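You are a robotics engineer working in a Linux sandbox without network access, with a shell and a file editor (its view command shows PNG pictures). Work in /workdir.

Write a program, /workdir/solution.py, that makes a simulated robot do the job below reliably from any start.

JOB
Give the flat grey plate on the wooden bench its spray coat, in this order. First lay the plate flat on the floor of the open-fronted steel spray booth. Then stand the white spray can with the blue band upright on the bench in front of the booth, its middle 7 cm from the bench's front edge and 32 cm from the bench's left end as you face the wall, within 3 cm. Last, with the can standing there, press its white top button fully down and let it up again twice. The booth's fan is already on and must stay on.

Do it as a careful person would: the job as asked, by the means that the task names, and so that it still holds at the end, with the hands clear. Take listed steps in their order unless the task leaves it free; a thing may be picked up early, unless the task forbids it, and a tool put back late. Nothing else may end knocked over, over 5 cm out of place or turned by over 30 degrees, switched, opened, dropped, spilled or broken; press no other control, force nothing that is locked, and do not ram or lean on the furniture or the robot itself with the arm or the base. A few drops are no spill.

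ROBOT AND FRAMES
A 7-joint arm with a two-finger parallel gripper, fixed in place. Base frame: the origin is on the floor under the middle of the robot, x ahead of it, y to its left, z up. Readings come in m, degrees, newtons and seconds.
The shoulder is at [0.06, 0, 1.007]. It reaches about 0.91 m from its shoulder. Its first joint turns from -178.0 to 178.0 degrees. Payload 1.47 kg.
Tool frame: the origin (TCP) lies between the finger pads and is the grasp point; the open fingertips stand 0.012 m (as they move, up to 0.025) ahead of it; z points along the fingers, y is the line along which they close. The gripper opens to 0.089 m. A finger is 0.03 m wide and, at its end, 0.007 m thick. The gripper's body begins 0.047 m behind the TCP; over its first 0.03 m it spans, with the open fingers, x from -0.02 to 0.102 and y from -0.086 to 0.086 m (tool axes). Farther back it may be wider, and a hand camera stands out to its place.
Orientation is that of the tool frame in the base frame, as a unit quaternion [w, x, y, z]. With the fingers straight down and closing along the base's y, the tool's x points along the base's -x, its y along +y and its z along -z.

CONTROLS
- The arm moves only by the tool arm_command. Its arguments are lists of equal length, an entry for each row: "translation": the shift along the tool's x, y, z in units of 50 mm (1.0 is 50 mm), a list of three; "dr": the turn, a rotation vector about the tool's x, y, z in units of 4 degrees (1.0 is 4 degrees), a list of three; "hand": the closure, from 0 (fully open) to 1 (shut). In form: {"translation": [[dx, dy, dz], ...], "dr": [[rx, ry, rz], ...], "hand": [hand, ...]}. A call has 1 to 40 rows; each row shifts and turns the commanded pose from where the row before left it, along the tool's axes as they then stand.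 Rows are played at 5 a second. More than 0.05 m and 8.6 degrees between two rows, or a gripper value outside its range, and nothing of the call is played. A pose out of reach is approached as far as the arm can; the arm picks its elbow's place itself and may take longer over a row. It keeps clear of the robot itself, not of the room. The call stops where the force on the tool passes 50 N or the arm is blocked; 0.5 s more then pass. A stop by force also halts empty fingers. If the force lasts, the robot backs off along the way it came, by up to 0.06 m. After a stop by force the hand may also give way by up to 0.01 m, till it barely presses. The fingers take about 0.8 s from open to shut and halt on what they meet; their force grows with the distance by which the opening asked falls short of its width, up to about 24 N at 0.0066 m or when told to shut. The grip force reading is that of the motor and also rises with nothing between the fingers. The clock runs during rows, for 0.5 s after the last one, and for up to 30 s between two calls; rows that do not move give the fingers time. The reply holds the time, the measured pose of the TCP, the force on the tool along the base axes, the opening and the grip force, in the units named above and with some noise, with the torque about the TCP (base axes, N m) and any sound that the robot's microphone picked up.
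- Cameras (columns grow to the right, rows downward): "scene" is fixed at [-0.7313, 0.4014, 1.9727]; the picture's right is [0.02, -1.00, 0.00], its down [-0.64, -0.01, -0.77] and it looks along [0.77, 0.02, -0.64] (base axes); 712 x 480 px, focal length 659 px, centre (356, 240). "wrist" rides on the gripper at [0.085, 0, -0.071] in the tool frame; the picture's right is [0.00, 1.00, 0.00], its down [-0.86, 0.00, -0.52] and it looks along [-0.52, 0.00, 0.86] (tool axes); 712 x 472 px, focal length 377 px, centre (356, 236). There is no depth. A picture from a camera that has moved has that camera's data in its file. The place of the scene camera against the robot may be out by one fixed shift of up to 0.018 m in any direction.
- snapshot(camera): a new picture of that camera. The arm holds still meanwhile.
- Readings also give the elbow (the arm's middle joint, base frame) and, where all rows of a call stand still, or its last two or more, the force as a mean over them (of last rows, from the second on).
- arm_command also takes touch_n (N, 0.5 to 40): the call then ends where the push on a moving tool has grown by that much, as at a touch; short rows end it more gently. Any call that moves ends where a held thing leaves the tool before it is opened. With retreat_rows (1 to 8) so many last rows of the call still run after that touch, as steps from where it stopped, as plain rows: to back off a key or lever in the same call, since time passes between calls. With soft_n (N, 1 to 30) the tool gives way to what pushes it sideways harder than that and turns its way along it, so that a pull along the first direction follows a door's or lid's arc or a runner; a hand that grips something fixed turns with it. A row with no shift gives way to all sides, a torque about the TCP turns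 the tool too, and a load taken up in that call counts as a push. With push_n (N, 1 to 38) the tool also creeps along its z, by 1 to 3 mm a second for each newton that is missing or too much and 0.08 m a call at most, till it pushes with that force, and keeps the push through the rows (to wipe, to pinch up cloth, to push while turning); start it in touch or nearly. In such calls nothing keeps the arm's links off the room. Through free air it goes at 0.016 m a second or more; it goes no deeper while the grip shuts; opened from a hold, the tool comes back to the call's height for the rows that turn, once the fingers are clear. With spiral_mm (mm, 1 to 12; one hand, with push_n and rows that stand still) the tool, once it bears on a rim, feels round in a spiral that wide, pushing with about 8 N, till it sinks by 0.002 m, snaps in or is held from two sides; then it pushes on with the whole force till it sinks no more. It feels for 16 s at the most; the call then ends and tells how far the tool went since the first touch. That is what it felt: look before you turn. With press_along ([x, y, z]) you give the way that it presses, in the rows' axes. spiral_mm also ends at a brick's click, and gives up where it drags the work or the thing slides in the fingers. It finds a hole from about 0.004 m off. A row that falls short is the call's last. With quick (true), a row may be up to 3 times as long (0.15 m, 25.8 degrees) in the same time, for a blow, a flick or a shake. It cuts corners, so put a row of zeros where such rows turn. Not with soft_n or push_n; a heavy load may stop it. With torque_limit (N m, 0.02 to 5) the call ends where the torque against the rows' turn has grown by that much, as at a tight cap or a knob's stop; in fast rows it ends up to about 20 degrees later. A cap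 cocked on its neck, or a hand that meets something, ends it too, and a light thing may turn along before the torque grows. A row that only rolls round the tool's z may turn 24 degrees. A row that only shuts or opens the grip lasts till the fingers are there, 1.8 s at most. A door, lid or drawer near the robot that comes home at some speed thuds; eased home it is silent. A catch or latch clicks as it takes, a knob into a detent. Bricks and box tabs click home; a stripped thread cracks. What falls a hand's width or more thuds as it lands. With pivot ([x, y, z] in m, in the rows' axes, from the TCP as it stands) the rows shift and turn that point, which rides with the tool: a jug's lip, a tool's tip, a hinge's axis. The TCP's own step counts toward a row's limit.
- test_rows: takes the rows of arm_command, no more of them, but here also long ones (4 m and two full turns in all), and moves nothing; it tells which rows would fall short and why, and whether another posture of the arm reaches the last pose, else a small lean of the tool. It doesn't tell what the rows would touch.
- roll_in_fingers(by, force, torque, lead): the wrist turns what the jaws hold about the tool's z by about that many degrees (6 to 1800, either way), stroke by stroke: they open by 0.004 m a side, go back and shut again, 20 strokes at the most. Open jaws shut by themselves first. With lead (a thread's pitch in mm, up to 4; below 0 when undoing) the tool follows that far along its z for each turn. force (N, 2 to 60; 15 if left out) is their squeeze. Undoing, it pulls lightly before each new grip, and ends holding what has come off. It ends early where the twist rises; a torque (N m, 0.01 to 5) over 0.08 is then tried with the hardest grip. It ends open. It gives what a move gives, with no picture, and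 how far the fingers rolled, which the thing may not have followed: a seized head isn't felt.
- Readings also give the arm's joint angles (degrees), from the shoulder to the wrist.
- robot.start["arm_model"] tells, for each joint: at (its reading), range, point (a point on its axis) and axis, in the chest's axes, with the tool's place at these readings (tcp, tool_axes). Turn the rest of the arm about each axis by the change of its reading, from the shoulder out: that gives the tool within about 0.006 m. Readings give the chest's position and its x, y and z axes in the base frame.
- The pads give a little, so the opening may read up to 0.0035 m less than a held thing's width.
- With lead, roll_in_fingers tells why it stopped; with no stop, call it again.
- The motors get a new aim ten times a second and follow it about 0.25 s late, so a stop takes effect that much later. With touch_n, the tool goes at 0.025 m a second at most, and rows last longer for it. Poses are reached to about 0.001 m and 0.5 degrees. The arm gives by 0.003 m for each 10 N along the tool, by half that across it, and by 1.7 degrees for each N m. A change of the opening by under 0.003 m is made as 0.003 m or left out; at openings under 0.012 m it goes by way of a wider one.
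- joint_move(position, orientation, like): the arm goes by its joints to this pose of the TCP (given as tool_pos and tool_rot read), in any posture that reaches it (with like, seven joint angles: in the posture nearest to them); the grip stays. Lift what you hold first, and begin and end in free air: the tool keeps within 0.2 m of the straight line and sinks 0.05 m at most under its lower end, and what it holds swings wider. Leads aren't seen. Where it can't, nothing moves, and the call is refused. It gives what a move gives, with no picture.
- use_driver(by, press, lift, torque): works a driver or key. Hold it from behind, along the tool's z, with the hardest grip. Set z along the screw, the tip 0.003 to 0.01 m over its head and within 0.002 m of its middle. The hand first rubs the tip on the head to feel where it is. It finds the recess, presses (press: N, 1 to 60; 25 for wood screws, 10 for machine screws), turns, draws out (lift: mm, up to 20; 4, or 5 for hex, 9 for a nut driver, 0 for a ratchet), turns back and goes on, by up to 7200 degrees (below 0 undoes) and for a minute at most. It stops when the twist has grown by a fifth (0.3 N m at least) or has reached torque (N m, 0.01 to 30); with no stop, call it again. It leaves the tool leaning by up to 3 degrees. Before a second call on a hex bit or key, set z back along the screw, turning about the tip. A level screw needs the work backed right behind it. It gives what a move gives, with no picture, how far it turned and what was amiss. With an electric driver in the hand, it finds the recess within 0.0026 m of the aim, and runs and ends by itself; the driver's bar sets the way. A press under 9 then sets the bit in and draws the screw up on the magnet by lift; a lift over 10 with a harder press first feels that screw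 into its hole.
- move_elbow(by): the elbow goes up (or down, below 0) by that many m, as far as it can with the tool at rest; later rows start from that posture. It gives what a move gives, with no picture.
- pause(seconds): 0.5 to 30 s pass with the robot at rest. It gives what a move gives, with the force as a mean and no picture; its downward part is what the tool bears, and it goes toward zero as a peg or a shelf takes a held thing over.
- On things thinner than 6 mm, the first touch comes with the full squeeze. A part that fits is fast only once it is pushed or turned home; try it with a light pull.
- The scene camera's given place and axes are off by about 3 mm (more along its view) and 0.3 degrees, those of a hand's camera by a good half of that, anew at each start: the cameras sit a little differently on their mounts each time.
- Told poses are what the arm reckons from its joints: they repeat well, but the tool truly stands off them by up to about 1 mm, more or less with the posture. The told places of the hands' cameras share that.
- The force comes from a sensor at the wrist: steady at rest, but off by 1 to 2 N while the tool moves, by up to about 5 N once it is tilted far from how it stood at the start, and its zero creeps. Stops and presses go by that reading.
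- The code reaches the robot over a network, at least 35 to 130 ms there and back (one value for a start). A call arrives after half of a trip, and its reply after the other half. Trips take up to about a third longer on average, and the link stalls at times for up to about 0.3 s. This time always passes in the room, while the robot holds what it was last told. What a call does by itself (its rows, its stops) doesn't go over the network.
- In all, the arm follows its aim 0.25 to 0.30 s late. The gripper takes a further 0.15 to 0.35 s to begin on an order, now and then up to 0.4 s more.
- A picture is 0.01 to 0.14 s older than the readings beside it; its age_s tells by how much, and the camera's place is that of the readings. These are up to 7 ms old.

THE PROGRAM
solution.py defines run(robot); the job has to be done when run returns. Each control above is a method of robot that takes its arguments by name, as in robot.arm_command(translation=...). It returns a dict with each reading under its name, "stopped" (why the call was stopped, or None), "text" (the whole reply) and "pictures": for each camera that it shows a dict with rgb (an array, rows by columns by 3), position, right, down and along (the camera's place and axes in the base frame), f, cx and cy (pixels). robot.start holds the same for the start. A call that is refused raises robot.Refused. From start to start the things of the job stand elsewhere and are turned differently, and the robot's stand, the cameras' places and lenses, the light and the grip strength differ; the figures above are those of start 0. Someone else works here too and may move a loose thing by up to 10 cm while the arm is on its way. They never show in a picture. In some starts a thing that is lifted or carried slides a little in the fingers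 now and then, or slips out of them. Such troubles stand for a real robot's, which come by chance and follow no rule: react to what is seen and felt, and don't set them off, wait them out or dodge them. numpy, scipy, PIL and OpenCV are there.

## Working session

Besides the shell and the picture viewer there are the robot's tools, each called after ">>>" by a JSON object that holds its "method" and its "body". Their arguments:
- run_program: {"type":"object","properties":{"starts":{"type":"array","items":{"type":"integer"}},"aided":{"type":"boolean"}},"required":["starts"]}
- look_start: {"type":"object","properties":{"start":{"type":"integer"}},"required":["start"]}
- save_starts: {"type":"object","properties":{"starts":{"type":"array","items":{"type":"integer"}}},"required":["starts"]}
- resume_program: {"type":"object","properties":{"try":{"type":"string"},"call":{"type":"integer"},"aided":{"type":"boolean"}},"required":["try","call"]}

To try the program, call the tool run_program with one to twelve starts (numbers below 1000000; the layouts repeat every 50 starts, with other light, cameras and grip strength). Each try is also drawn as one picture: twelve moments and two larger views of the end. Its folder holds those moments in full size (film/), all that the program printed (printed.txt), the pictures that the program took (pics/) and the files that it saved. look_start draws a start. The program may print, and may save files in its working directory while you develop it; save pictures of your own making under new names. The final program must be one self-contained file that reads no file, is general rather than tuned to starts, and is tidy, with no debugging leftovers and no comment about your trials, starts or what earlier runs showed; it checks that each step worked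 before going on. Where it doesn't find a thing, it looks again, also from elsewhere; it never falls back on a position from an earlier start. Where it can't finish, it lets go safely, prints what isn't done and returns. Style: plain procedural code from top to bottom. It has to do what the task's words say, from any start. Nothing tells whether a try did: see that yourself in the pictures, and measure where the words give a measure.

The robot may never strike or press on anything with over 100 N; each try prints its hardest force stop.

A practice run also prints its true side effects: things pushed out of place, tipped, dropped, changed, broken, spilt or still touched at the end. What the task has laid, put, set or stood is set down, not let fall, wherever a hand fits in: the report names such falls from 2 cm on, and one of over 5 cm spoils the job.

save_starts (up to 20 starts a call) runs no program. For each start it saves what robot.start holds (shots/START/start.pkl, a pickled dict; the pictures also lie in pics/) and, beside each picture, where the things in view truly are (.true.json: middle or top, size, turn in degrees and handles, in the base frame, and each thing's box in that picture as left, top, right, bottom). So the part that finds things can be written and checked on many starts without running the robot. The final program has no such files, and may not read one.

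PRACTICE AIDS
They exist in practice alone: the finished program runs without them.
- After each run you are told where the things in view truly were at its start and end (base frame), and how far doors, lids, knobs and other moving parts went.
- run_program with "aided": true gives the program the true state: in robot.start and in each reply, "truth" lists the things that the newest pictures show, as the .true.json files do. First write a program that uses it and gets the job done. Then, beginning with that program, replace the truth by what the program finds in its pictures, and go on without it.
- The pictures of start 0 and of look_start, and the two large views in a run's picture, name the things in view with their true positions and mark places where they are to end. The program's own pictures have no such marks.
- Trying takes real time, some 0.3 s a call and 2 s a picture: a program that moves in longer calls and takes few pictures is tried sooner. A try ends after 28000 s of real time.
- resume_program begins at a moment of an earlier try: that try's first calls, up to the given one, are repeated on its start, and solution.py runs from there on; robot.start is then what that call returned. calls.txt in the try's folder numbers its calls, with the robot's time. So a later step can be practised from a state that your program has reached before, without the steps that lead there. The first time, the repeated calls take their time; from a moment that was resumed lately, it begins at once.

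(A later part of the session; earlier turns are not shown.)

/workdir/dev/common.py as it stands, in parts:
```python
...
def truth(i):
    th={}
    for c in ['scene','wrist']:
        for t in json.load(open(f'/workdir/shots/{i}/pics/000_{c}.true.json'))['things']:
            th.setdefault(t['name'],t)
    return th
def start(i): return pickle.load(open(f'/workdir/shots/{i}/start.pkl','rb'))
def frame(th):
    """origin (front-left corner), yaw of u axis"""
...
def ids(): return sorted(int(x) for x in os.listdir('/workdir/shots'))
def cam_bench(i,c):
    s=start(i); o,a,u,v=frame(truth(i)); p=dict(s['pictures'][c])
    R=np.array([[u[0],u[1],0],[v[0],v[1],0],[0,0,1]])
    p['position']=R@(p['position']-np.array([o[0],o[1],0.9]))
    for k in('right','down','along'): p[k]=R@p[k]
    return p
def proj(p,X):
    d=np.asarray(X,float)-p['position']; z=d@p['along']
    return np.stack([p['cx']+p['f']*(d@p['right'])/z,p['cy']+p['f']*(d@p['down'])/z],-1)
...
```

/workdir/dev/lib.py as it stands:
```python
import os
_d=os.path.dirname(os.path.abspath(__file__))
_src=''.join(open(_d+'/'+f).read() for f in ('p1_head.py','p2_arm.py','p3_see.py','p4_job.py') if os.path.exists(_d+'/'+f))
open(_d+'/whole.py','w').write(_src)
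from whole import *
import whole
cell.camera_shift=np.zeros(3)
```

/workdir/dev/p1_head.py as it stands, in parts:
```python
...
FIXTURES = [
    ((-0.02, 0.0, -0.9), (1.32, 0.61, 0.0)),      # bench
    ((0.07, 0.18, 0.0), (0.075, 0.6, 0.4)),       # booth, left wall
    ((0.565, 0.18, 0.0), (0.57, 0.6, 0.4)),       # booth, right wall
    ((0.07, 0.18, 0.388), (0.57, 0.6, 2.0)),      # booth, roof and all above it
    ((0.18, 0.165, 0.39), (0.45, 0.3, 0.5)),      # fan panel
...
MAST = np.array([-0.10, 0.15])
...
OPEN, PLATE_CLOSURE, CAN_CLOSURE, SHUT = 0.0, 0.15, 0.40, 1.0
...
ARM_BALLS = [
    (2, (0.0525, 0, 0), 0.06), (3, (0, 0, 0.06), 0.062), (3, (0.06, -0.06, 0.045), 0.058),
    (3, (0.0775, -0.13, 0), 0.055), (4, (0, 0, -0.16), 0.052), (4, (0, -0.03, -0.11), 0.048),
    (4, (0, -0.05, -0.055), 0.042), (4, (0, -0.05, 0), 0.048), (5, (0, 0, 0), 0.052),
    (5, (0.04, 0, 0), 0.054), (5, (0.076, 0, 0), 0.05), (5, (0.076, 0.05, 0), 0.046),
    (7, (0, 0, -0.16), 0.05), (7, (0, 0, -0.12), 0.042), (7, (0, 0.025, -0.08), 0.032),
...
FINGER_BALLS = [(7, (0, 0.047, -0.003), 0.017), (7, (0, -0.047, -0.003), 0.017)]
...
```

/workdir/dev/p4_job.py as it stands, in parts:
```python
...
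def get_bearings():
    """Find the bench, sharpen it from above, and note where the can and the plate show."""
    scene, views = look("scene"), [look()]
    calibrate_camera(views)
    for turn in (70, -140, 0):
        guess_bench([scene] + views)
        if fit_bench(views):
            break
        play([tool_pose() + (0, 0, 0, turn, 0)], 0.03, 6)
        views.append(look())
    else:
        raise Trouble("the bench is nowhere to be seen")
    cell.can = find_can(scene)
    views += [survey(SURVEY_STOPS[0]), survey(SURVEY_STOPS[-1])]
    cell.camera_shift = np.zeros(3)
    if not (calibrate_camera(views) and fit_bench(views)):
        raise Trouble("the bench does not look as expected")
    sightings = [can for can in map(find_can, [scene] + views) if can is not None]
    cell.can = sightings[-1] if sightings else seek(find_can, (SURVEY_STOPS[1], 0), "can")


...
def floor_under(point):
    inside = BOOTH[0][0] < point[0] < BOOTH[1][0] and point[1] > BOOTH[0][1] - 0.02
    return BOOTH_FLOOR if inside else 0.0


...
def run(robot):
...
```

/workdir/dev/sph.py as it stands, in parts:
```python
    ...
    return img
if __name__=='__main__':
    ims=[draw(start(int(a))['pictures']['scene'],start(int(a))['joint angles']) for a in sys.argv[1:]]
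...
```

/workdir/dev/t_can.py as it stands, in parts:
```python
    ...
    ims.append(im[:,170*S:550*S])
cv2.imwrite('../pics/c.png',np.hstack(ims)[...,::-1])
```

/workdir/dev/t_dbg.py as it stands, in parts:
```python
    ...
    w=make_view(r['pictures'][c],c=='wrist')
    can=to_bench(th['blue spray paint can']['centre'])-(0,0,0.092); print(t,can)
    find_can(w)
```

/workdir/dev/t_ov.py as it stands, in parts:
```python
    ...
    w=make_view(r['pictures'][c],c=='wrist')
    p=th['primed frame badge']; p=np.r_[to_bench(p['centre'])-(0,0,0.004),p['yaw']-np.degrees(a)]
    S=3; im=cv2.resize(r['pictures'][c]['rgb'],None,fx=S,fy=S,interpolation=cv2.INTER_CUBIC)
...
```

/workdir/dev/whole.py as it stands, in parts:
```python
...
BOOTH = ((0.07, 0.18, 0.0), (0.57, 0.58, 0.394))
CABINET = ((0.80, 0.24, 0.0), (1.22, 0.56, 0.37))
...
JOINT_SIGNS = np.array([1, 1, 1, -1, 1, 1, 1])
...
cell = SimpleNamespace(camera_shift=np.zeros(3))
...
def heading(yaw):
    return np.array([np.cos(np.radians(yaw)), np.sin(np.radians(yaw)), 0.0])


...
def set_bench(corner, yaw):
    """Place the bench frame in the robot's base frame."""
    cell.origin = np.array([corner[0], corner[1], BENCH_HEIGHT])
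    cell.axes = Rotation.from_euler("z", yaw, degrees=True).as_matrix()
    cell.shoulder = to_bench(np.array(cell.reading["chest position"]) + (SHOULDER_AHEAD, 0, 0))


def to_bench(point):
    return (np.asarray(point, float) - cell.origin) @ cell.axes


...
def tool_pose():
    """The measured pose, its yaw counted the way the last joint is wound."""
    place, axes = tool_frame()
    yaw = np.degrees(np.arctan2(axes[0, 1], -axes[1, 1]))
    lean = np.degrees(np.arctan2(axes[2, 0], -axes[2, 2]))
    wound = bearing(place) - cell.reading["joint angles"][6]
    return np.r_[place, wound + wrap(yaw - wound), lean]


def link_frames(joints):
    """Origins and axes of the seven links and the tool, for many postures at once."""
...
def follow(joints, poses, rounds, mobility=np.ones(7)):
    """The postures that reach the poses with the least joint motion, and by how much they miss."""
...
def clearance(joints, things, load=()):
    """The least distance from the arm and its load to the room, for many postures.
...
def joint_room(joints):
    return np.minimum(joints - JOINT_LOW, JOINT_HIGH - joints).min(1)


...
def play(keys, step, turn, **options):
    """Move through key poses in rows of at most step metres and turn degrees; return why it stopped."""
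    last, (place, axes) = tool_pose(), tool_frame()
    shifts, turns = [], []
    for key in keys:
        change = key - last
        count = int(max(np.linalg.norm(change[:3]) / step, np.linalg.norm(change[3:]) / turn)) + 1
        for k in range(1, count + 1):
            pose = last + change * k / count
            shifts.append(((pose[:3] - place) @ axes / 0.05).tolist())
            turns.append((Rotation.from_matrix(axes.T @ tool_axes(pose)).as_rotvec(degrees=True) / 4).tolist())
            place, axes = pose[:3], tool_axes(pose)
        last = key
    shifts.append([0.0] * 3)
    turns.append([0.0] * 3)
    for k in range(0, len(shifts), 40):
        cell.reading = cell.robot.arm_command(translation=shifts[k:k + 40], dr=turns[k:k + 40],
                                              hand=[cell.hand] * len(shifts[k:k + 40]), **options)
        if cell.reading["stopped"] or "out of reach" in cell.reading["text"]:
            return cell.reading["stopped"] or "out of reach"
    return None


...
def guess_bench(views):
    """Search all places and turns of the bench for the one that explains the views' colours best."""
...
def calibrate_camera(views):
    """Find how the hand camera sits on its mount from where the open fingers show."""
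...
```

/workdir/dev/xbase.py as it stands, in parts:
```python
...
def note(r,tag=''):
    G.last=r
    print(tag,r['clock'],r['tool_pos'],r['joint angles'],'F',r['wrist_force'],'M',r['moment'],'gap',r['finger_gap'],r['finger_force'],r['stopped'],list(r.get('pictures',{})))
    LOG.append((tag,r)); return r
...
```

```bash
cd /workdir/dev; wc -l p*.py; python - <<'E'
s=open('p4_job.py').read()
s=s.replace("""    calibrate_camera(views)
    for turn in (70, -140, 0):
        guess_bench([scene] + views)
""","""    for turn in (70, -140, 0):
        guess_bench([scene] + views)
""")
s=s.replace("    cell.camera_shift = np.zeros(3)\n    if not (cal","    if not (cal")
open('p4_job.py','w').write(s)
E
cat > fake.py <<'E'
"""kinematic stand-in: python fake.py [-p seed] ids"""
from common import *
from lib import *
import whole,sys,time,traceback,io,contextlib
class Fake:
    class Refused(Exception): pass
    def __init__(s,i,rng=None,verbose=False):
        st=start(i); th=truth(i); s.o,s.a,_,_=frame(th); cell.reading=st; set_bench(s.o,np.degrees(s.a)); s.start=st
        s.can=to_bench(th['blue spray paint can']['centre'])-(0,0,0.092)
        p=th['primed frame badge']; s.plate=np.r_[to_bench(p['centre'])-(0,0,0.004),p['yaw']-np.degrees(s.a)]
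        s.box=None
        if rng is not None: s.shuffle(rng)
        s.init=(s.can.copy(),s.plate.copy())
        s.J=np.array([st['joint angles']],float); s.gap=0.0888; s.held=None; s.clock=0; s.minc=(1,None); s.minel=1; s.verbose=verbose; s.minroom=99; s.calls=0
    def shuffle(s,rng):
        for _ in range(1000):
            a=rng.uniform(0,360); d=rng.uniform(0,0.1)*heading(a); t=rng.uniform(-90,90)
            p=s.plate+np.r_[d,t]; c=p[:3]+Rotation.from_euler('z',t,degrees=True).apply(s.can-s.plate[:3])
            C=np.array([p[:3]+x*0.065*heading(p[3])+y*0.0425*heading(p[3]+90) for x in(-1,0,1) for y in(-1,0,1)])
            def dist(P): return min(np.linalg.norm(np.maximum(np.maximum(np.array(b[0])[:2]-P[:,:2],P[:,:2]-np.array(b[1])[:2]),0),axis=1).min() for b in (BOOTH,CABINET))
            if p[1]>0.035 and c[1]>0.005 and dist(C)>0.01 and dist(c[None])>0.06 and p[0]<1.1: s.plate,s.can=p,c; return
    def tool(s):
        O,F=link_frames(s.J); return O[0,7],F[0,7],O[0]
    def reply(s,stopped=None,text=''):
        p,R,O=s.tool(); q=Rotation.from_matrix(cell.axes@R).as_quat(); s.calls+=1
        f={None:0,'can':-3.7,'plate':-1.4}[s.held]+getattr(s,'push',0)
        r=dict(s.start,tool_pos=cell.origin+cell.axes@p,tool_rot=[q[3],*q[:3]],wrist_force=[0,0,f],finger_gap=s.gap,stopped=stopped,text=text,clock=s.clock); r['joint angles']=s.J[0].copy()
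        return r
    def track(s):
        p,R,O=s.tool()
        if s.held=='can': s.can=p+R@s.rel
        if s.held=='plate': s.plate=np.r_[p+R@s.rel,np.degrees(np.arctan2(R[0,1],-R[1,1]))]
        c=clearance(s.J,[])[0]
        if c<s.minc[0]: s.minc=(round(c,3),'>'.join(f.name for f in traceback.extract_stack()[-7:-3]))
        s.minel=min(s.minel,O[3,2]-O[0,2]); s.minroom=min(s.minroom,joint_room(s.J)[0])
    def arm_command(s,translation,dr,hand,touch_n=None):
        assert len(translation)<=40
        p,R,_=s.tool()
        for t,d,h in zip(translation,dr,hand):
            assert np.linalg.norm(t)<=1 and np.linalg.norm(d)*4<=8.6
            p=p+R@np.array(t)*0.05; R=R@Rotation.from_rotvec(np.array(d)*4,degrees=True).as_matrix(); s.clock+=0.2
            stop=None
            if h==1 and s.gap==0:
                if p[2]<0.225: s.push=getattr(s,'push',0)+(0.225-p[2])*1800; p[2]=0.225
                elif p[2]>0.226: s.push=0
            if touch_n:
                low=(p+R@s.rel)[2] if s.held else p[2]-0.012*abs(R[2,2])-0.015*abs(R[2,0])
                if low<floor_under(p): p[2]+=floor_under(p)-low; stop='touch'
            pose=np.r_[p,np.degrees(np.arctan2(R[0,1],-R[1,1])),np.degrees(np.arctan2(R[2,0],-R[2,2]))]
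            s.J,miss=follow(s.J,pose[None],4); s.track()
            if miss[0]>0.003: return s.reply(text='out of reach')
            if stop: return s.reply(stop)
            if h==0: s.gap,s.held=0.0888,None
            elif h==1: s.gap=0
            elif s.held is None:
                s.held='can' if h==CAN_CLOSURE else 'plate'; s.gap=0.0652 if h==CAN_CLOSURE else 0.0848
                s.rel=(getattr(s,s.held)[:3]-p)@R
        return s.reply()
    def pause(s,seconds): s.clock+=seconds; return s.reply()
    def move_elbow(s,by):
        p,R,O=s.tool(); pose=np.r_[p,np.degrees(np.arctan2(R[0,1],-R[1,1])),np.degrees(np.arctan2(R[2,0],-R[2,2]))]; z0=O[3,2]
        for _ in range(200):
            O,F=link_frames(s.J); ax=F[0,:7,:,2]*JOINT_SIGNS[:,None]
            n=np.linalg.svd(np.c_[np.cross(ax,O[0,7]-O[0,:7]),ax].T)[2][-1]
            J,_=follow(s.J+np.array([[2],[-2]])*n,np.array([pose,pose]),2); z=link_frames(J)[0][:,3,2]; k=z.argmax()
            if z[k]<O[0,3,2]+1e-4 or z[k]>z0+by or joint_room(J)[k]<-5: break
            s.J=J[k:k+1]; s.track()
        s.clock+=1.5; return s.reply()
def one(i,rng=None,verbose=False):
    F=Fake(i,rng)
    whole.look=lambda camera='wrist':camera
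    whole.find_can=lambda v:F.can.copy(); whole.find_plate=lambda v:F.plate.copy()
    whole.guess_bench=lambda v:None; whole.fit_bench=lambda v:True; whole.calibrate_camera=lambda v:True
    if hasattr(whole,'find_clutter'): whole.find_clutter=lambda v:[]
    out=io.StringIO(); t=time.time(); F.notes=[]
    T=whole.__dict__.setdefault('_travel',whole.travel); C=whole.__dict__.setdefault('_carry',whole.carry)
    def tr(g,th):
        r=T(g,th); F.notes.append(f'{sys._getframe(1).f_code.co_name[:9]}({r[3]:.0f},{r[4]:.0f})'); return r
    def ca(*a):
        r=C(*a); F.notes.append(f'->{tool_pose()[3]:.0f}'); return r
    whole.travel=tr; whole.carry=ca
    with contextlib.redirect_stdout(out): run(F)
    o=out.getvalue().strip()
    print(i,'OK' if o.startswith('Done') else 'FAIL '+o[:70],f'cpu {time.time()-t:.0f} clock {F.clock:.0f} calls {F.calls} minc {F.minc} elbow {F.minel:.2f} room {F.minroom:.0f}',' '.join(F.notes[2:]),*([x.round(3) for x in F.init] if rng else []),flush=True)
if __name__=='__main__':
    a=sys.argv[1:]; seed=None
    if a and a[0]=='-p': seed=int(a[1]); a=a[2:]
    for i in [int(x) for x in a] or ids(): one(i,None if seed is None else np.random.default_rng(seed*100+i))
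E
export OMP_NUM_THREADS=1 OPENBLAS_NUM_THREADS=1; python -c "import lib"; (python fake.py $(seq 0 14) > /tmp/f1 2>&1 & sleep 2; python fake.py $(seq 15 29) > /tmp/f2 2>&1; wait); cat /tmp/f1 /tmp/f2
```

```text
  104 p1_head.py
  245 p2_arm.py
  314 p3_see.py
  319 p4_job.py
  982 total
0 FAIL Stopped because the hand found no free way. Not done: lay the plate in cpu 8 clock 17 calls 7 minc (np.float64(0.025), 'get_bearings>survey>tr>travel') elbow 0.16 room 29 
1 FAIL Stopped because the can could not be brought to its place. Not done: l cpu 95 clock 149 calls 117 minc (np.float64(0.008), 'get_bearings>survey>tr>travel') elbow 0.11 room 7 reach_can(98,35) ->98 reach_can(98,35) ->98 reach_can(98,35) ->98 reach_can(98,35) ->98 reach_can(98,35) ->98 reach_can(98,35) ->98 reach_can(98,35) ->98 reach_can(98,35) ->98
2 FAIL Stopped because the can could not be brought to its place. Not done: l cpu 12 clock 80 calls 57 minc (np.float64(0.014), 'get_bearings>survey>tr>travel') elbow 0.10 room -7 reach_can(89,35) ->89 reach_can(89,35) ->89 reach_can(89,35) reach_can(89,35) reach_can(89,35) reach_can(89,35) reach_can(89,35) reach_can(89,35)
3 FAIL Stopped because the hand found no free way. Not done: stand the can on cpu 8 clock 109 calls 70 minc (np.float64(-0.003), 'run>lay_plate>ca>carry') elbow 0.12 room 11 reach_can(94,35) ->176 reach_pla(-95,-10) ->111
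4 FAIL Stopped because the can could not be brought to its place. Not done: l cpu 4 clock 59 calls 37 minc (np.float64(-0.001), 'get_bearings>survey>tr>travel') elbow 0.12 room -6 reach_can(-17,35) reach_can(-17,35) reach_can(-17,35) reach_can(-17,35) reach_can(-17,35) reach_can(-17,35) reach_can(-17,35) reach_can(-17,35)
5 FAIL Stopped because the hand found no free way. Not done: lay the plate in cpu 3 clock 50 calls 31 minc (np.float64(0.017), 'get_bearings>survey>tr>travel') elbow 0.16 room 18 reach_can(127,35) ->171
6 FAIL Stopped because the can could not be brought to its place. Not done: l cpu 45 clock 155 calls 118 minc (np.float64(0.011), 'get_bearings>survey>tr>travel') elbow 0.03 room 1 reach_can(135,35) ->135 reach_can(135,35) ->135 reach_can(135,35) ->135 reach_can(135,35) ->135 reach_can(135,35) ->135 reach_can(135,35) ->135 reach_can(135,35) ->135 reach_can(135,35) ->135
7 OK cpu 5 clock 169 calls 119 minc (np.float64(0.005), 'move_can>reach_can>tr>travel') elbow 0.12 room -5 reach_can(89,48) ->169 reach_pla(-67,0) ->91 reach_can(169,35) ->178 hover_ove(178,0) hover_ove(133,0) survey(90,42)
8 OK cpu 3 clock 157 calls 115 minc (np.float64(0.016), 'move_can>reach_can>tr>travel') elbow 0.04 room 4 reach_can(85,35) ->99 reach_pla(-30,10) ->96 reach_can(99,35) ->66 hover_ove(141,0) hover_ove(141,0) survey(90,28)
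9 FAIL Stopped because the hand found no free way. Not done: the final check. cpu 7 clock 153 calls 113 minc (np.float64(-0.032), 'move_can>reach_can>tr>travel') elbow 0.02 room -5 reach_can(86,35) ->99 reach_pla(-25,10) ->93 reach_can(99,35) ->49 hover_ove(139,0) hover_ove(139,0)
10 OK cpu 4 clock 152 calls 111 minc (np.float64(-0.06), 'run>survey>tr>travel') elbow 0.07 room 11 reach_can(115,35) ->95 reach_pla(-10,0) ->107 reach_can(95,35) ->60 hover_ove(135,0) hover_ove(135,0) survey(90,42)
11 OK cpu 7 clock 166 calls 118 minc (np.float64(-0.004), 'get_bearings>survey>tr>travel') elbow 0.12 room 6 reach_can(84,35) ->169 reach_pla(-45,-10) ->253 reach_can(169,35) ->175 hover_ove(145,0) hover_ove(145,0) survey(90,28)
12 FAIL Stopped because the can could not be brought to its place. Not done: l cpu 67 clock 152 calls 117 minc (np.float64(0.054), 'get_bearings>survey>tr>travel') elbow 0.11 room 4 reach_can(82,35) ->82 reach_can(82,35) ->82 reach_can(82,35) ->82 reach_can(82,35) ->82 reach_can(82,35) ->82 reach_can(82,35) ->82 reach_can(82,35) ->82 reach_can(82,35) ->82
13 FAIL Stopped because the hand found no free way. Not done: lay the plate in cpu 2 clock 52 calls 33 minc (np.float64(0.003), '<module>>one>run>move_can') elbow 0.12 room 20 reach_can(120,35) ->176
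14 OK cpu 2 clock 137 calls 105 minc (np.float64(0.01), 'run>lay_plate>ca>carry') elbow 0.07 room -5 reach_can(122,48) ->175 reach_pla(87,10) ->84 reach_can(175,35) ->174 hover_ove(144,0) hover_ove(144,0) survey(120,42)
15 OK cpu 5 clock 165 calls 118 minc (np.float64(-0.017), 'get_bearings>survey>tr>travel') elbow 0.06 room 1 reach_can(85,35) ->169 reach_pla(-14,-10) ->253 reach_can(169,35) ->175 hover_ove(145,0) hover_ove(145,0) survey(90,28)
16 OK cpu 13 clock 149 calls 109 minc (np.float64(0.008), 'run>move_can>ca>carry') elbow 0.10 room -5 reach_can(140,35) ->160 reach_pla(68,10) ->84 reach_can(175,35) ->174 hover_ove(144,0) hover_ove(144,0) survey(120,42)
17 OK cpu 4 clock 144 calls 109 minc (np.float64(0.002), '<module>>one>run>move_can') elbow 0.13 room 12 reach_can(4,35) ->108 reach_pla(60,10) ->109 reach_can(108,35) ->76 hover_ove(136,0) hover_ove(136,0) survey(90,42)
18 OK cpu 3 clock 136 calls 103 minc (np.float64(0.007), 'get_bearings>survey>tr>travel') elbow 0.10 room -5 reach_can(165,35) ->175 reach_pla(163,10) ->84 reach_can(175,35) ->174 hover_ove(144,0) hover_ove(144,0) survey(120,42)
19 OK cpu 5 clock 152 calls 109 minc (np.float64(0.012), '<module>>one>run>lay_plate') elbow 0.08 room 13 reach_can(20,35) ->176 reach_pla(172,10) ->96 reach_can(176,35) ->8 hover_ove(143,0) hover_ove(143,0) survey(120,42)
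20 OK cpu 5 clock 141 calls 107 minc (np.float64(0.01), '<module>>one>run>move_can') elbow 0.09 room -4 reach_can(86,35) ->78 reach_pla(-12,10) ->75 reach_can(168,35) ->167 hover_ove(136,0) hover_ove(136,0) survey(120,42)
21 FAIL Stopped because the hand found no free way. Not done: lay the plate in cpu 4 clock 53 calls 35 minc (np.float64(0.006), 'get_bearings>survey>tr>travel') elbow 0.10 room 9 reach_can(79,35) ->169
22 OK cpu 3 clock 144 calls 111 minc (np.float64(0.005), 'get_bearings>survey>tr>travel') elbow 0.10 room -5 reach_can(131,35) ->175 reach_pla(169,10) ->84 reach_can(175,35) ->174 hover_ove(144,0) hover_ove(144,0) survey(120,42)
23 OK cpu 3 clock 145 calls 103 minc (np.float64(0.015), '<module>>one>run>lay_plate') elbow 0.04 room 5 reach_can(29,35) ->99 reach_pla(208,0) ->96 reach_can(99,35) ->66 hover_ove(141,0) hover_ove(141,0) survey(90,28)
24 FAIL Stopped because the can could not be brought to its place. Not done: l cpu 91 clock 152 calls 117 minc (np.float64(0.008), 'get_bearings>survey>tr>travel') elbow 0.10 room 12 reach_can(82,35) ->82 reach_can(82,35) ->82 reach_can(82,35) ->82 reach_can(82,35) ->82 reach_can(82,35) ->82 reach_can(82,35) ->82 reach_can(82,35) ->82 reach_can(82,35) ->82
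25 FAIL Stopped because the can could not be brought to its place. Not done: l cpu 3 clock 160 calls 119 minc (np.float64(0.012), 'get_bearings>survey>tr>travel') elbow 0.11 room -4 reach_can(-17,35) ->-17 reach_can(-17,35) ->-17 reach_can(73,35) ->73 reach_can(-17,35) ->-17 reach_can(-17,35) ->-17 reach_can(-17,35) ->-17 reach_can(-17,35) ->-17 reach_can(-17,35) ->-17
26 OK cpu 3 clock 145 calls 108 minc (np.float64(0.011), 'run>move_can>ca>carry') elbow 0.11 room 12 reach_can(137,48) ->167 reach_pla(84,10) ->91 reach_can(92,35) ->72 hover_ove(132,0) hover_ove(132,0) survey(75,42)
27 FAIL Stopped because the hand found no free way. Not done: lay the plate in cpu 1 clock 54 calls 35 minc (np.float64(0.013), 'get_bearings>survey>tr>travel') elbow 0.14 room 13 reach_can(104,48) ->172
28 FAIL Stopped because the can could not be brought to its place. Not done: l cpu 24 clock 160 calls 117 minc (np.float64(0.014), 'get_bearings>survey>tr>travel') elbow 0.12 room 4 reach_can(139,48) ->139 reach_can(139,48) ->139 reach_can(139,48) ->139 reach_can(139,48) ->139 reach_can(139,48) ->139 reach_can(139,48) ->139 reach_can(139,48) ->139 reach_can(139,48) ->139
29 FAIL Stopped because the can could not be brought to its place. Not done: l cpu 74 clock 153 calls 117 minc (np.float64(0.005), 'get_bearings>survey>tr>travel') elbow 0.06 room 9 reach_can(95,35) ->95 reach_can(95,35) ->95 reach_can(95,35) ->95 reach_can(95,35) ->95 reach_can(95,35) ->95 reach_can(95,35) ->95 reach_can(95,35) ->95 reach_can(95,35) ->95
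```

```bash
cd /workdir/dev; cat > diag.py <<'E'
from fake import *
def why(J,things=(),load=()):
    origins, frames = link_frames(J[None])
    balls=[*ARM_BALLS,*FINGER_BALLS,*load]
    links, middles, radii = (np.array(c) for c in zip(*balls))
    points = (origins[:, links] + np.einsum("nbij,bj->nbi", frames[:, links], middles))[0]
    mast = to_bench(np.r_[MAST, 0])
    robot = [(cell.shoulder - (0, 0, 1), cell.shoulder, 0.06), (mast, mast + (0, 0, 2), 0.01)]
    solids = [(*box, 0.0) for box in FIXTURES] + robot + list(things)
    names='bench boothL boothR roof panel switch cab handle wall nbL nbR column mast'.split()+['thing']*9
    low, high, rounding = (np.array(c) for c in zip(*solids))
    g=np.linalg.norm(np.maximum(np.maximum(low-points[:,None],points[:,None]-high),0),axis=2)-rounding-radii[:,None]
    g[len(ARM_BALLS):,0]=1
    b,s=np.unravel_index(g.argmin(),g.shape)
    return f'ball{b}(L{links[b]})-{names[s]} {g.min():.3f} J{np.int32(J)} elbow {(origins[0,3]-origins[0,0]).round(2)}'
if __name__=='__main__':
    F=Fake(15); F.J=np.array([[30.5, -50.7, 29.2, 113.0, 22.1, 87.3, 4.3]]); print(why(F.J[0])); F.move_elbow(0.15); print(why(F.J[0])); print(why(np.array([67.0, -40.0, 15.1, 114.0, -0.9, 82.4, 25.6])))
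    import whole
    PR=whole.plan_route
    def pr(goal,things,load=()):
        r=PR(goal,things,load)
        print('plan',tool_pose().round(2),goal.round(2),'ok' if r is not None else 'NONE',why(np.array(cell.reading['joint angles']),things,load),file=sys.stderr)
        if r is None:
            J=np.array([cell.reading['joint angles']],float); h=tool_pose()
            for k in np.linspace(0,1,41):
                J,m=follow(J,(h+(goal-h)*k)[None],3)
                if round(k*40)%5==0: print('      ',round(k,2),why(J[0],things,load),file=sys.stderr)
            raise SystemExit
        return r
    whole.plan_route=pr
    for i in sys.argv[1:]:
        try: one(int(i))
        except SystemExit: pass
E
export OMP_NUM_THREADS=1; python diag.py 0 1 2 6 12 25 28 2>&1
```

```text
plan [  0.42  -0.05   0.37 225.    -0.11] [  0.25   0.     0.3  135.    28.  ] ok ball6(L4)-mast 0.083 J[ 83 -18   0  82   0 115 -96] elbow [ 0.03 -0.03  0.29]
plan [  0.25   0.     0.3  134.92  27.9 ] [ 0.95  0.    0.3  90.   42.  ] ok ball5(L4)-mast 0.041 J[ 90 -21   5 110  -1  63   6] elbow [ 0.04 -0.05  0.29]
plan [ 0.95  0.    0.3  90.   42.  ] [ 0.44  0.02  0.25 48.17 35.  ] NONE ball0(L2)-mast 0.101 J[-16 -21  -5 112  37  73 -72] elbow [-0.05 -0.03  0.29]
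       0.0 ball0(L2)-mast 0.101 J[-16 -21  -5 112  37  73 -72] elbow [-0.05 -0.03  0.29]
       0.12 ball0(L2)-mast 0.050 J[-17 -34   1 124  36  68 -62] elbow [-0.11 -0.06  0.27]
       0.25 ball0(L2)-mast 0.017 J[-18 -47   7 132  36  67 -52] elbow [-0.16 -0.07  0.24]
       0.38 ball0(L2)-mast 0.011 J[-18 -59  14 137  37  69 -40] elbow [-0.21 -0.09  0.19]
       0.5 ball3(L3)-mast -0.025 J[-18 -70  20 139  38  74 -28] elbow [-0.24 -0.1   0.15]
       0.62 ball3(L3)-mast -0.054 J[-18 -78  26 138  39  80 -16] elbow [-0.26 -0.11  0.1 ]
       0.75 ball4(L4)-mast -0.033 J[-17 -84  31 134  41  86  -4] elbow [-0.27 -0.11  0.07]
       0.88 ball4(L4)-mast 0.002 J[-18 -88  35 127  42  93   7] elbow [-0.27 -0.1   0.05]
       1.0 ball0(L2)-mast 0.037 J[-19 -89  39 117  44 100  19] elbow [-0.28 -0.1   0.04]
plan [  0.45   0.02   0.37 225.     0.  ] [  0.33   0.     0.3  135.    42.  ] ok ball16(L7)-switch 0.052 J[  77  -19    0   83    0  116 -102] elbow [ 0.02 -0.04  0.29]
plan [  0.33   0.     0.3  134.95  42.09] [ 0.95  0.    0.3  90.   42.  ] ok ball7(L4)-mast 0.031 J[ 94 -49   1 136  -3  51   7] elbow [ 0.14 -0.12  0.23]
plan [ 0.95  0.    0.3  90.   42.  ] [ 0.89  0.04  0.25 97.73 35.  ] ok ball22(L7)-thing 0.120 J[ 18 -32 -34 116  19  69 -62] elbow [-0.03 -0.12  0.27]
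plan [ 0.88  0.11  0.16 97.73 35.  ] [  0.09   0.08   0.16 163.29  35.  ] NONE ball18(L7)-cab 0.053 J[-10 -22   5 132  38  55 -77] elbow [-0.05 -0.03  0.29]
       0.0 ball18(L7)-cab 0.053 J[-10 -22   5 132  38  55 -77] elbow [-0.05 -0.03  0.29]
       0.12 ball18(L7)-cab 0.060 J[ -6 -34   8 142  40  59 -76] elbow [-0.1  -0.07  0.27]
       0.25 ball0(L2)-mast 0.069 J[  0 -46  13 148  44  63 -73] elbow [-0.13 -0.12  0.24]
       0.38 ball18(L7)-boothR 0.030 J[  7 -54  19 151  49  66 -69] elbow [-0.14 -0.16  0.21]
       0.5 ball3(L3)-mast 0.035 J[ 14 -57  28 150  55  66 -64] elbow [-0.13 -0.18  0.2 ]
       0.62 ball3(L3)-mast 0.010 J[ 19 -54  38 145  61  64 -61] elbow [-0.12 -0.18  0.2 ]
       0.75 ball3(L3)-mast -0.024 J[ 19 -48  50 136  66  60 -59] elbow [-0.12 -0.16  0.22]
       0.88 ball3(L3)-mast -0.062 J[ 13 -40  65 123  67  56 -58] elbow [-0.13 -0.12  0.24]
       1.0 ball2(L3)-mast -0.046 J[ -3 -36  86 107  66  55 -57] elbow [-0.16 -0.07  0.24]
plan [  0.54  -0.09   0.37 180.     0.  ] [ 0.25  0.    0.3  90.   42.  ] ok ball0(L2)-mast 0.166 J[  52  -17  -11   81   -3  115 -139] elbow [-0.01 -0.04  0.3 ]
plan [ 0.25 -0.    0.3  90.01 42.05] [ 0.95  0.    0.3  45.   42.  ] ok ball12(L7)-mast 0.072 J[100 -67   0 141  -7  63  11] elbow [ 0.04 -0.25  0.16]
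plan [ 0.95 -0.    0.3  45.   42.  ] [ 0.65 -0.01  0.25 88.62 35.  ] ok ball22(L7)-cab 0.169 J[ 172  -30 -139   61   -5   54  -21] elbow [0.19 0.01 0.23]
plan [ 0.65  0.06  0.16 88.62 35.  ] [  0.09   0.08   0.16 162.5   35.  ] NONE ball18(L7)-boothR 0.092 J[ 175   12 -145  121   44   57  -79] elbow [-0.02  0.03  0.3 ]
       0.0 ball18(L7)-boothR 0.092 J[ 175   12 -145  121   44   57  -79] elbow [-0.02  0.03  0.3 ]
       0.12 ball18(L7)-boothR 0.061 J[ 178   21 -147  127   49   64  -87] elbow [-0.07  0.03  0.29]
       0.25 ball0(L2)-mast 0.071 J[ 183   29 -149  132   51   71  -91] elbow [-0.11  0.02  0.28]
       0.38 ball0(L2)-mast 0.078 J[ 189   36 -150  136   53   77  -95] elbow [-0.14  0.    0.26]
       0.5 ball23(L7)-thing 0.011 J[ 195   42 -150  139   55   82  -96] elbow [-0.17 -0.02  0.25]
       0.62 ball23(L7)-thing -0.014 J[ 201   47 -148  140   57   85  -97] elbow [-0.18 -0.04  0.23]
       0.75 ball4(L4)-mast 0.025 J[ 207   49 -145  140   60   88  -97] elbow [-0.19 -0.06  0.22]
       0.88 ball5(L4)-mast -0.008 J[ 212   50 -140  138   64   89  -97] elbow [-0.19 -0.08  0.22]
       1.0 ball5(L4)-mast -0.040 J[ 215   48 -134  134   67   89  -97] elbow [-0.18 -0.08  0.22]
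plan [  0.72   0.08   0.37 -90.11   0.23] [ 0.25  0.    0.3  90.   42.  ] ok ball20(L7)-cab 0.103 J[-40 -14  10  78   2 115 151] elbow [-0.02 -0.01  0.3 ]
plan [ 0.25 -0.    0.3  90.03 42.  ] [ 0.95  0.    0.3  90.   42.  ] NONE ball5(L4)-mast 0.102 J[ 75 -28   2 116 -40  82  80] elbow [ 0.09 -0.02  0.28]
       0.0 ball5(L4)-mast 0.102 J[ 75 -28   2 116 -40  82  80] elbow [ 0.09 -0.02  0.28]
       0.12 ball18(L7)-switch 0.099 J[ 75 -44   0 127 -40  85  74] elbow [ 0.16 -0.04  0.25]
       0.25 ball18(L7)-switch 0.097 J[ 75 -60  -2 134 -41  91  67] elbow [ 0.22 -0.06  0.19]
       0.38 ball18(L7)-switch 0.116 J[ 74 -75  -4 138 -44  98  58] elbow [ 0.26 -0.07  0.13]
       0.5 ball18(L7)-roof 0.144 J[ 72 -87  -6 137 -48 105  47] elbow [ 0.28 -0.08  0.07]
       0.62 ball22(L7)-thing 0.147 J[ 71 -96  -9 133 -54 112  35] elbow [ 0.28 -0.09  0.02]
       0.75 ball22(L7)-thing 0.153 J[  70 -101  -12  126  -61  117   22] elbow [ 0.28 -0.09 -0.01]
       0.88 ball0(L2)-column 0.177 J[  70 -102  -15  116  -68  119   10] elbow [ 0.28 -0.09 -0.01]
       1.0 ball21(L7)-handle 0.178 J[  70 -100  -17  103  -76  120   -3] elbow [ 0.29 -0.08 -0.  ]
plan [  0.31  -0.02   0.37 269.77   0.  ] [ 0.25  0.    0.3  90.   42.  ] ok ball20(L7)-switch 0.094 J[  78  -36  -29   87  -20  123 -137] elbow [ 0.14 -0.    0.26]
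plan [ 0.25  0.    0.3  90.01 41.95] [ 0.95  0.    0.3  75.   42.  ] ok ball18(L7)-panel 0.126 J[ 44 -59   0 137 -29  71  46] elbow [ 0.16 -0.16  0.19]
plan [ 0.95 -0.    0.3  75.   42.  ] [ 0.84  0.01  0.25 81.65 35.  ] ok ball22(L7)-thing 0.102 J[  90  -17 -163   70   32   71  -64] elbow [0.14 0.02 0.26]
plan [ 0.85  0.08  0.16 81.65 35.  ] [ 0.09  0.08  0.16 83.27 35.  ] NONE ball18(L7)-cab 0.086 J[  96   -6 -157  104   32   51  -69] elbow [0.08 0.03 0.29]
       0.0 ball18(L7)-cab 0.086 J[  96   -6 -157  104   32   51  -69] elbow [0.08 0.03 0.29]
       0.12 ball18(L7)-cab 0.093 J[  97   10 -155  121   40   50  -70] elbow [-0.01  0.02  0.3 ]
       0.25 ball1(L3)-mast 0.073 J[ 102   27 -154  135   46   51  -68] elbow [-0.09  0.    0.28]
       0.38 ball1(L3)-mast 0.014 J[ 108   44 -152  145   50   55  -61] elbow [-0.17 -0.03  0.24]
       0.5 ball1(L3)-mast -0.017 J[ 116   60 -147  151   53   60  -49] elbow [-0.22 -0.08  0.18]
       0.62 ball1(L3)-mast -0.017 J[ 124   73 -141  152   55   65  -35] elbow [-0.24 -0.13  0.12]
       0.75 ball1(L3)-mast -0.009 J[ 130   81 -134  148   58   70  -20] elbow [-0.24 -0.16  0.08]
       0.88 ball1(L3)-mast -0.004 J[ 133   84 -127  140   60   73   -7] elbow [-0.24 -0.17  0.06]
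       1.0 ball1(L3)-mast 0.002 J[ 132   85 -122  128   62   76    3] elbow [-0.24 -0.16  0.05]
plan [  0.64  -0.22   0.37 180.     0.  ] [ 0.33  0.    0.3  90.   42.  ] ok ball0(L2)-column 0.178 J[  79  -36  -29   86  -20  123 -137] elbow [-0.   -0.14  0.26]
plan [ 0.33  0.    0.3  90.   42.02] [ 0.95  0.    0.3  75.   42.  ] ok ball12(L7)-mast 0.053 J[108 -65   0 141 -13  64  20] elbow [ 0.08 -0.23  0.17]
plan [ 0.95 -0.    0.3  75.   42.  ] [  0.9    0.06   0.25 -16.79  35.  ] ok ball21(L7)-thing 0.082 J[ 172  -16 -151   73   28   68  -61] elbow [0.13 0.01 0.27]
plan [ 0.91 -0.02  0.3  -5.32 35.87] [  0.9    0.06   0.25 -16.79  35.  ] ok ball22(L7)-thing 0.081 J[102   4 -72  90 -18  59  41] elbow [0.04 0.05 0.29]
plan [  0.9    0.06   0.24 -16.79  35.  ] [  0.9    0.06   0.24 -16.79  35.  ] ok ball17(L7)-cab 0.066 J[ 50  13  -8  81 -29  68  66] elbow [0.08 0.09 0.27]
plan [  0.9    0.06   0.24 -16.79  35.  ] [ 0.95 -0.04  0.24 73.21 35.  ] ok ball17(L7)-cab 0.066 J[ 50  13  -8  81 -29  68  66] elbow [0.08 0.09 0.27]
plan [ 0.95 -0.04  0.24 73.21 35.  ] [  0.9    0.06   0.24 -16.79  35.  ] ok ball21(L7)-thing 0.068 J[ 19  13  -8  81  34  70 -68] elbow [0.11 0.03 0.27]
plan [  0.9    0.06   0.24 -16.79  35.  ] [  0.9    0.06   0.24 -16.79  35.  ] ok ball17(L7)-cab 0.066 J[ 45  13  -2  81 -31  69  67] elbow [0.08 0.08 0.27]
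plan [  0.9    0.06   0.24 -16.79  35.  ] [  0.9    0.06   0.24 -16.79  35.  ] ok ball17(L7)-cab 0.066 J[ 45  13  -2  81 -31  69  67] elbow [0.08 0.08 0.27]
plan [  0.9    0.06   0.24 -16.79  35.  ] [  0.9    0.06   0.24 -16.79  35.  ] ok ball17(L7)-cab 0.066 J[ 46  13  -2  81 -31  69  67] elbow [0.08 0.08 0.27]
plan [  0.9    0.06   0.24 -16.79  35.  ] [  0.9    0.06   0.24 -16.79  35.  ] ok ball17(L7)-cab 0.066 J[ 46  13  -3  81 -31  69  67] elbow [0.08 0.08 0.27]
ball5(L4)-mast -0.019 J[ 30 -50  29 113  22  87   4] elbow [-0.07 -0.18  0.22]
ball7(L4)-mast 0.037 J[ 92 -37   1 113 -14  84  38] elbow [ 0.1  -0.09  0.26]
ball6(L4)-mast 0.016 J[ 67 -40  15 114   0  82  25] elbow [ 0.04 -0.14  0.26]
25 FAIL Stopped because the can could not be brought to its place. Not done: l cpu 3 clock 160 calls 119 minc (np.float64(0.012), 'get_bearings>survey>tr>travel') elbow 0.11 room -4 reach_can(-17,35) ->-17 reach_can(-17,35) ->-17 reach_can(73,35) ->73 reach_can(-17,35) ->-17 reach_can(-17,35) ->-17 reach_can(-17,35) ->-17 reach_can(-17,35) ->-17 reach_can(-17,35) ->-17
plan [  0.46  -0.02   0.37 225.11   0.  ] [ 0.25  0.    0.3  90.   42.  ] NONE ball16(L7)-switch 0.091 J[  58  -26  -13   87   -6  117 -137] elbow [ 0.03 -0.08  0.29]
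       0.0 ball16(L7)-switch 0.091 J[  58  -26  -13   87   -6  117 -136] elbow [ 0.03 -0.08  0.29]
       0.12 ball16(L7)-switch 0.075 J[  54  -24  -11   88    0  118 -118] elbow [ 0.02 -0.07  0.29]
       0.25 ball16(L7)-switch 0.066 J[  50  -25   -9   91    6  115 -100] elbow [ 0.02 -0.08  0.29]
       0.38 ball16(L7)-switch 0.066 J[ 46 -29  -6  98  13 109 -83] elbow [ 0.01 -0.1   0.28]
       0.5 ball16(L7)-switch 0.076 J[ 41 -36  -2 107  19 101 -67] elbow [-0.01 -0.13  0.27]
       0.62 ball16(L7)-switch 0.093 J[ 36 -44   3 117  23  91 -52] elbow [-0.03 -0.17  0.25]
       0.75 ball5(L4)-mast 0.078 J[ 31 -53  10 125  28  82 -36] elbow [-0.06 -0.2   0.21]
       0.88 ball6(L4)-mast 0.022 J[ 25 -63  19 131  31  74 -20] elbow [-0.1  -0.22  0.18]
       1.0 ball6(L4)-mast -0.027 J[ 18 -72  30 133  33  71  -3] elbow [-0.14 -0.23  0.13]
```

```bash
cd /workdir/dev; cat xbase.py; python - <<'E'
from common import *
import cv2
ims=[]
for i in (0,2,6,9,20,25):
    s=start(i); p=s['pictures']['scene']; im=p['rgb'].copy()
    for z in np.arange(0.4,1.75,0.1):
        q=proj(p,[-0.10,0.15,z]); cv2.circle(im,tuple(np.int32(q)),2,(255,0,0),-1); cv2.putText(im,'%.1f'%z,tuple(np.int32(q+(5,0))),0,0.4,(0,255,0),1)
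    cv2.putText(im,str(i),(5,20),0,0.6,(0,255,0),2); ims.append(im); print(i,p['position'],im.shape)
H=max(x.shape[0] for x in ims); W=max(x.shape[1] for x in ims)
ims=[np.pad(x,((0,H-x.shape[0]),(0,W-x.shape[1]),(0,0))) for x in ims]
cv2.imwrite('../pics/c.png',np.vstack([np.hstack(ims[k:k+2]) for k in range(0,len(ims),2)])[...,::-1])
E
ls ../runs/004_start15/film
```

```text
import numpy as np, pickle
from scipy.spatial.transform import Rotation as Rot
np.set_printoptions(precision=4,suppress=True,linewidth=160)
class G: pass
LOG=[]
def note(r,tag=''):
    G.last=r
    print(tag,r['clock'],r['tool_pos'],r['joint angles'],'F',r['wrist_force'],'M',r['moment'],'gap',r['finger_gap'],r['finger_force'],r['stopped'],list(r.get('pictures',{})))
    LOG.append((tag,r)); return r
def pose():
    r=G.last; w,x,y,z=r['tool_rot']; return np.array(r['tool_pos']),Rot.from_quat([x,y,z,w]).as_matrix()
def rows(p0,R0,p1,R1,step,turn):
    rv=Rot.from_matrix(R0.T@R1).as_rotvec()
    n=max(1,int(np.ceil(max(np.linalg.norm(p1-p0)/step,np.degrees(np.linalg.norm(rv))/turn))))
    T=[];D=[]
    for k in range(n):
        R=R0@Rot.from_rotvec(rv*k/n).as_matrix()
        T.append((R.T@(p1-p0)/n/0.05).tolist()); D.append((np.degrees(rv)/n/4).tolist())
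    return T,D
def go(p,R,hand,step=0.03,turn=6,tag='',**kw):
    p0,R0=pose(); T,D=rows(p0,R0,np.array(p),R,step,turn)
    for k in range(0,len(T),40):
        r=note(G.robot.arm_command(translation=T[k:k+40],dr=D[k:k+40],hand=[hand]*len(T[k:k+40]),**kw),tag)
        if r['stopped']: break
    return r
def setup(robot):
    G.robot=robot; note(robot.start,'start')
    th={t['name']:t for t in robot.start['truth']} if isinstance(robot.start['truth'],list) else robot.start['truth']
    G.th=th
    b=th['spray booth floor']; a=np.radians(b['yaw']); G.a=a
    G.B=Rot.from_rotvec([0,0,a]).as_matrix(); G.o=np.array([b['top'][0],b['top'][1],0.9])-G.B@[0.32,0.36,0]
def W(p): return G.o+G.B@np.array(p,float)
def L(p): return G.B.T@(np.array(p)-G.o)
def tool(yaw,lean):
    """camera side points to bench yaw; fingers lean that way"""
    return G.B@Rot.from_euler('ZYX',[yaw,-lean,180],degrees=True).as_matrix()
def snap(c,tag=''):
    r=G.robot.snapshot(camera=c); LOG.append((tag+c,r)); return r
def save(): pickle.dump(LOG,open('log.pkl','wb'))
0 [-0.7313  0.4014  1.9727] (480, 712, 3)
2 [ 0.5295 -0.3382  1.5014] (480, 712, 3)
6 [0.061  0.7307 1.7458] (480, 712, 3)
9 [-0.5515 -0.2735  1.6271] (480, 712, 3)
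20 [ 0.0556 -0.4963  1.6354] (480, 712, 3)
25 [ 0.4035 -0.6323  1.4922] (480, 712, 3)
00_0s.png
01_18s.png
02_32s.png
03_51s.png
04_63s.png
05_78s.png
06_92s.png
07_103s.png
08_117s.png
09_138s.png
10_154s.png
11_179s.png
```

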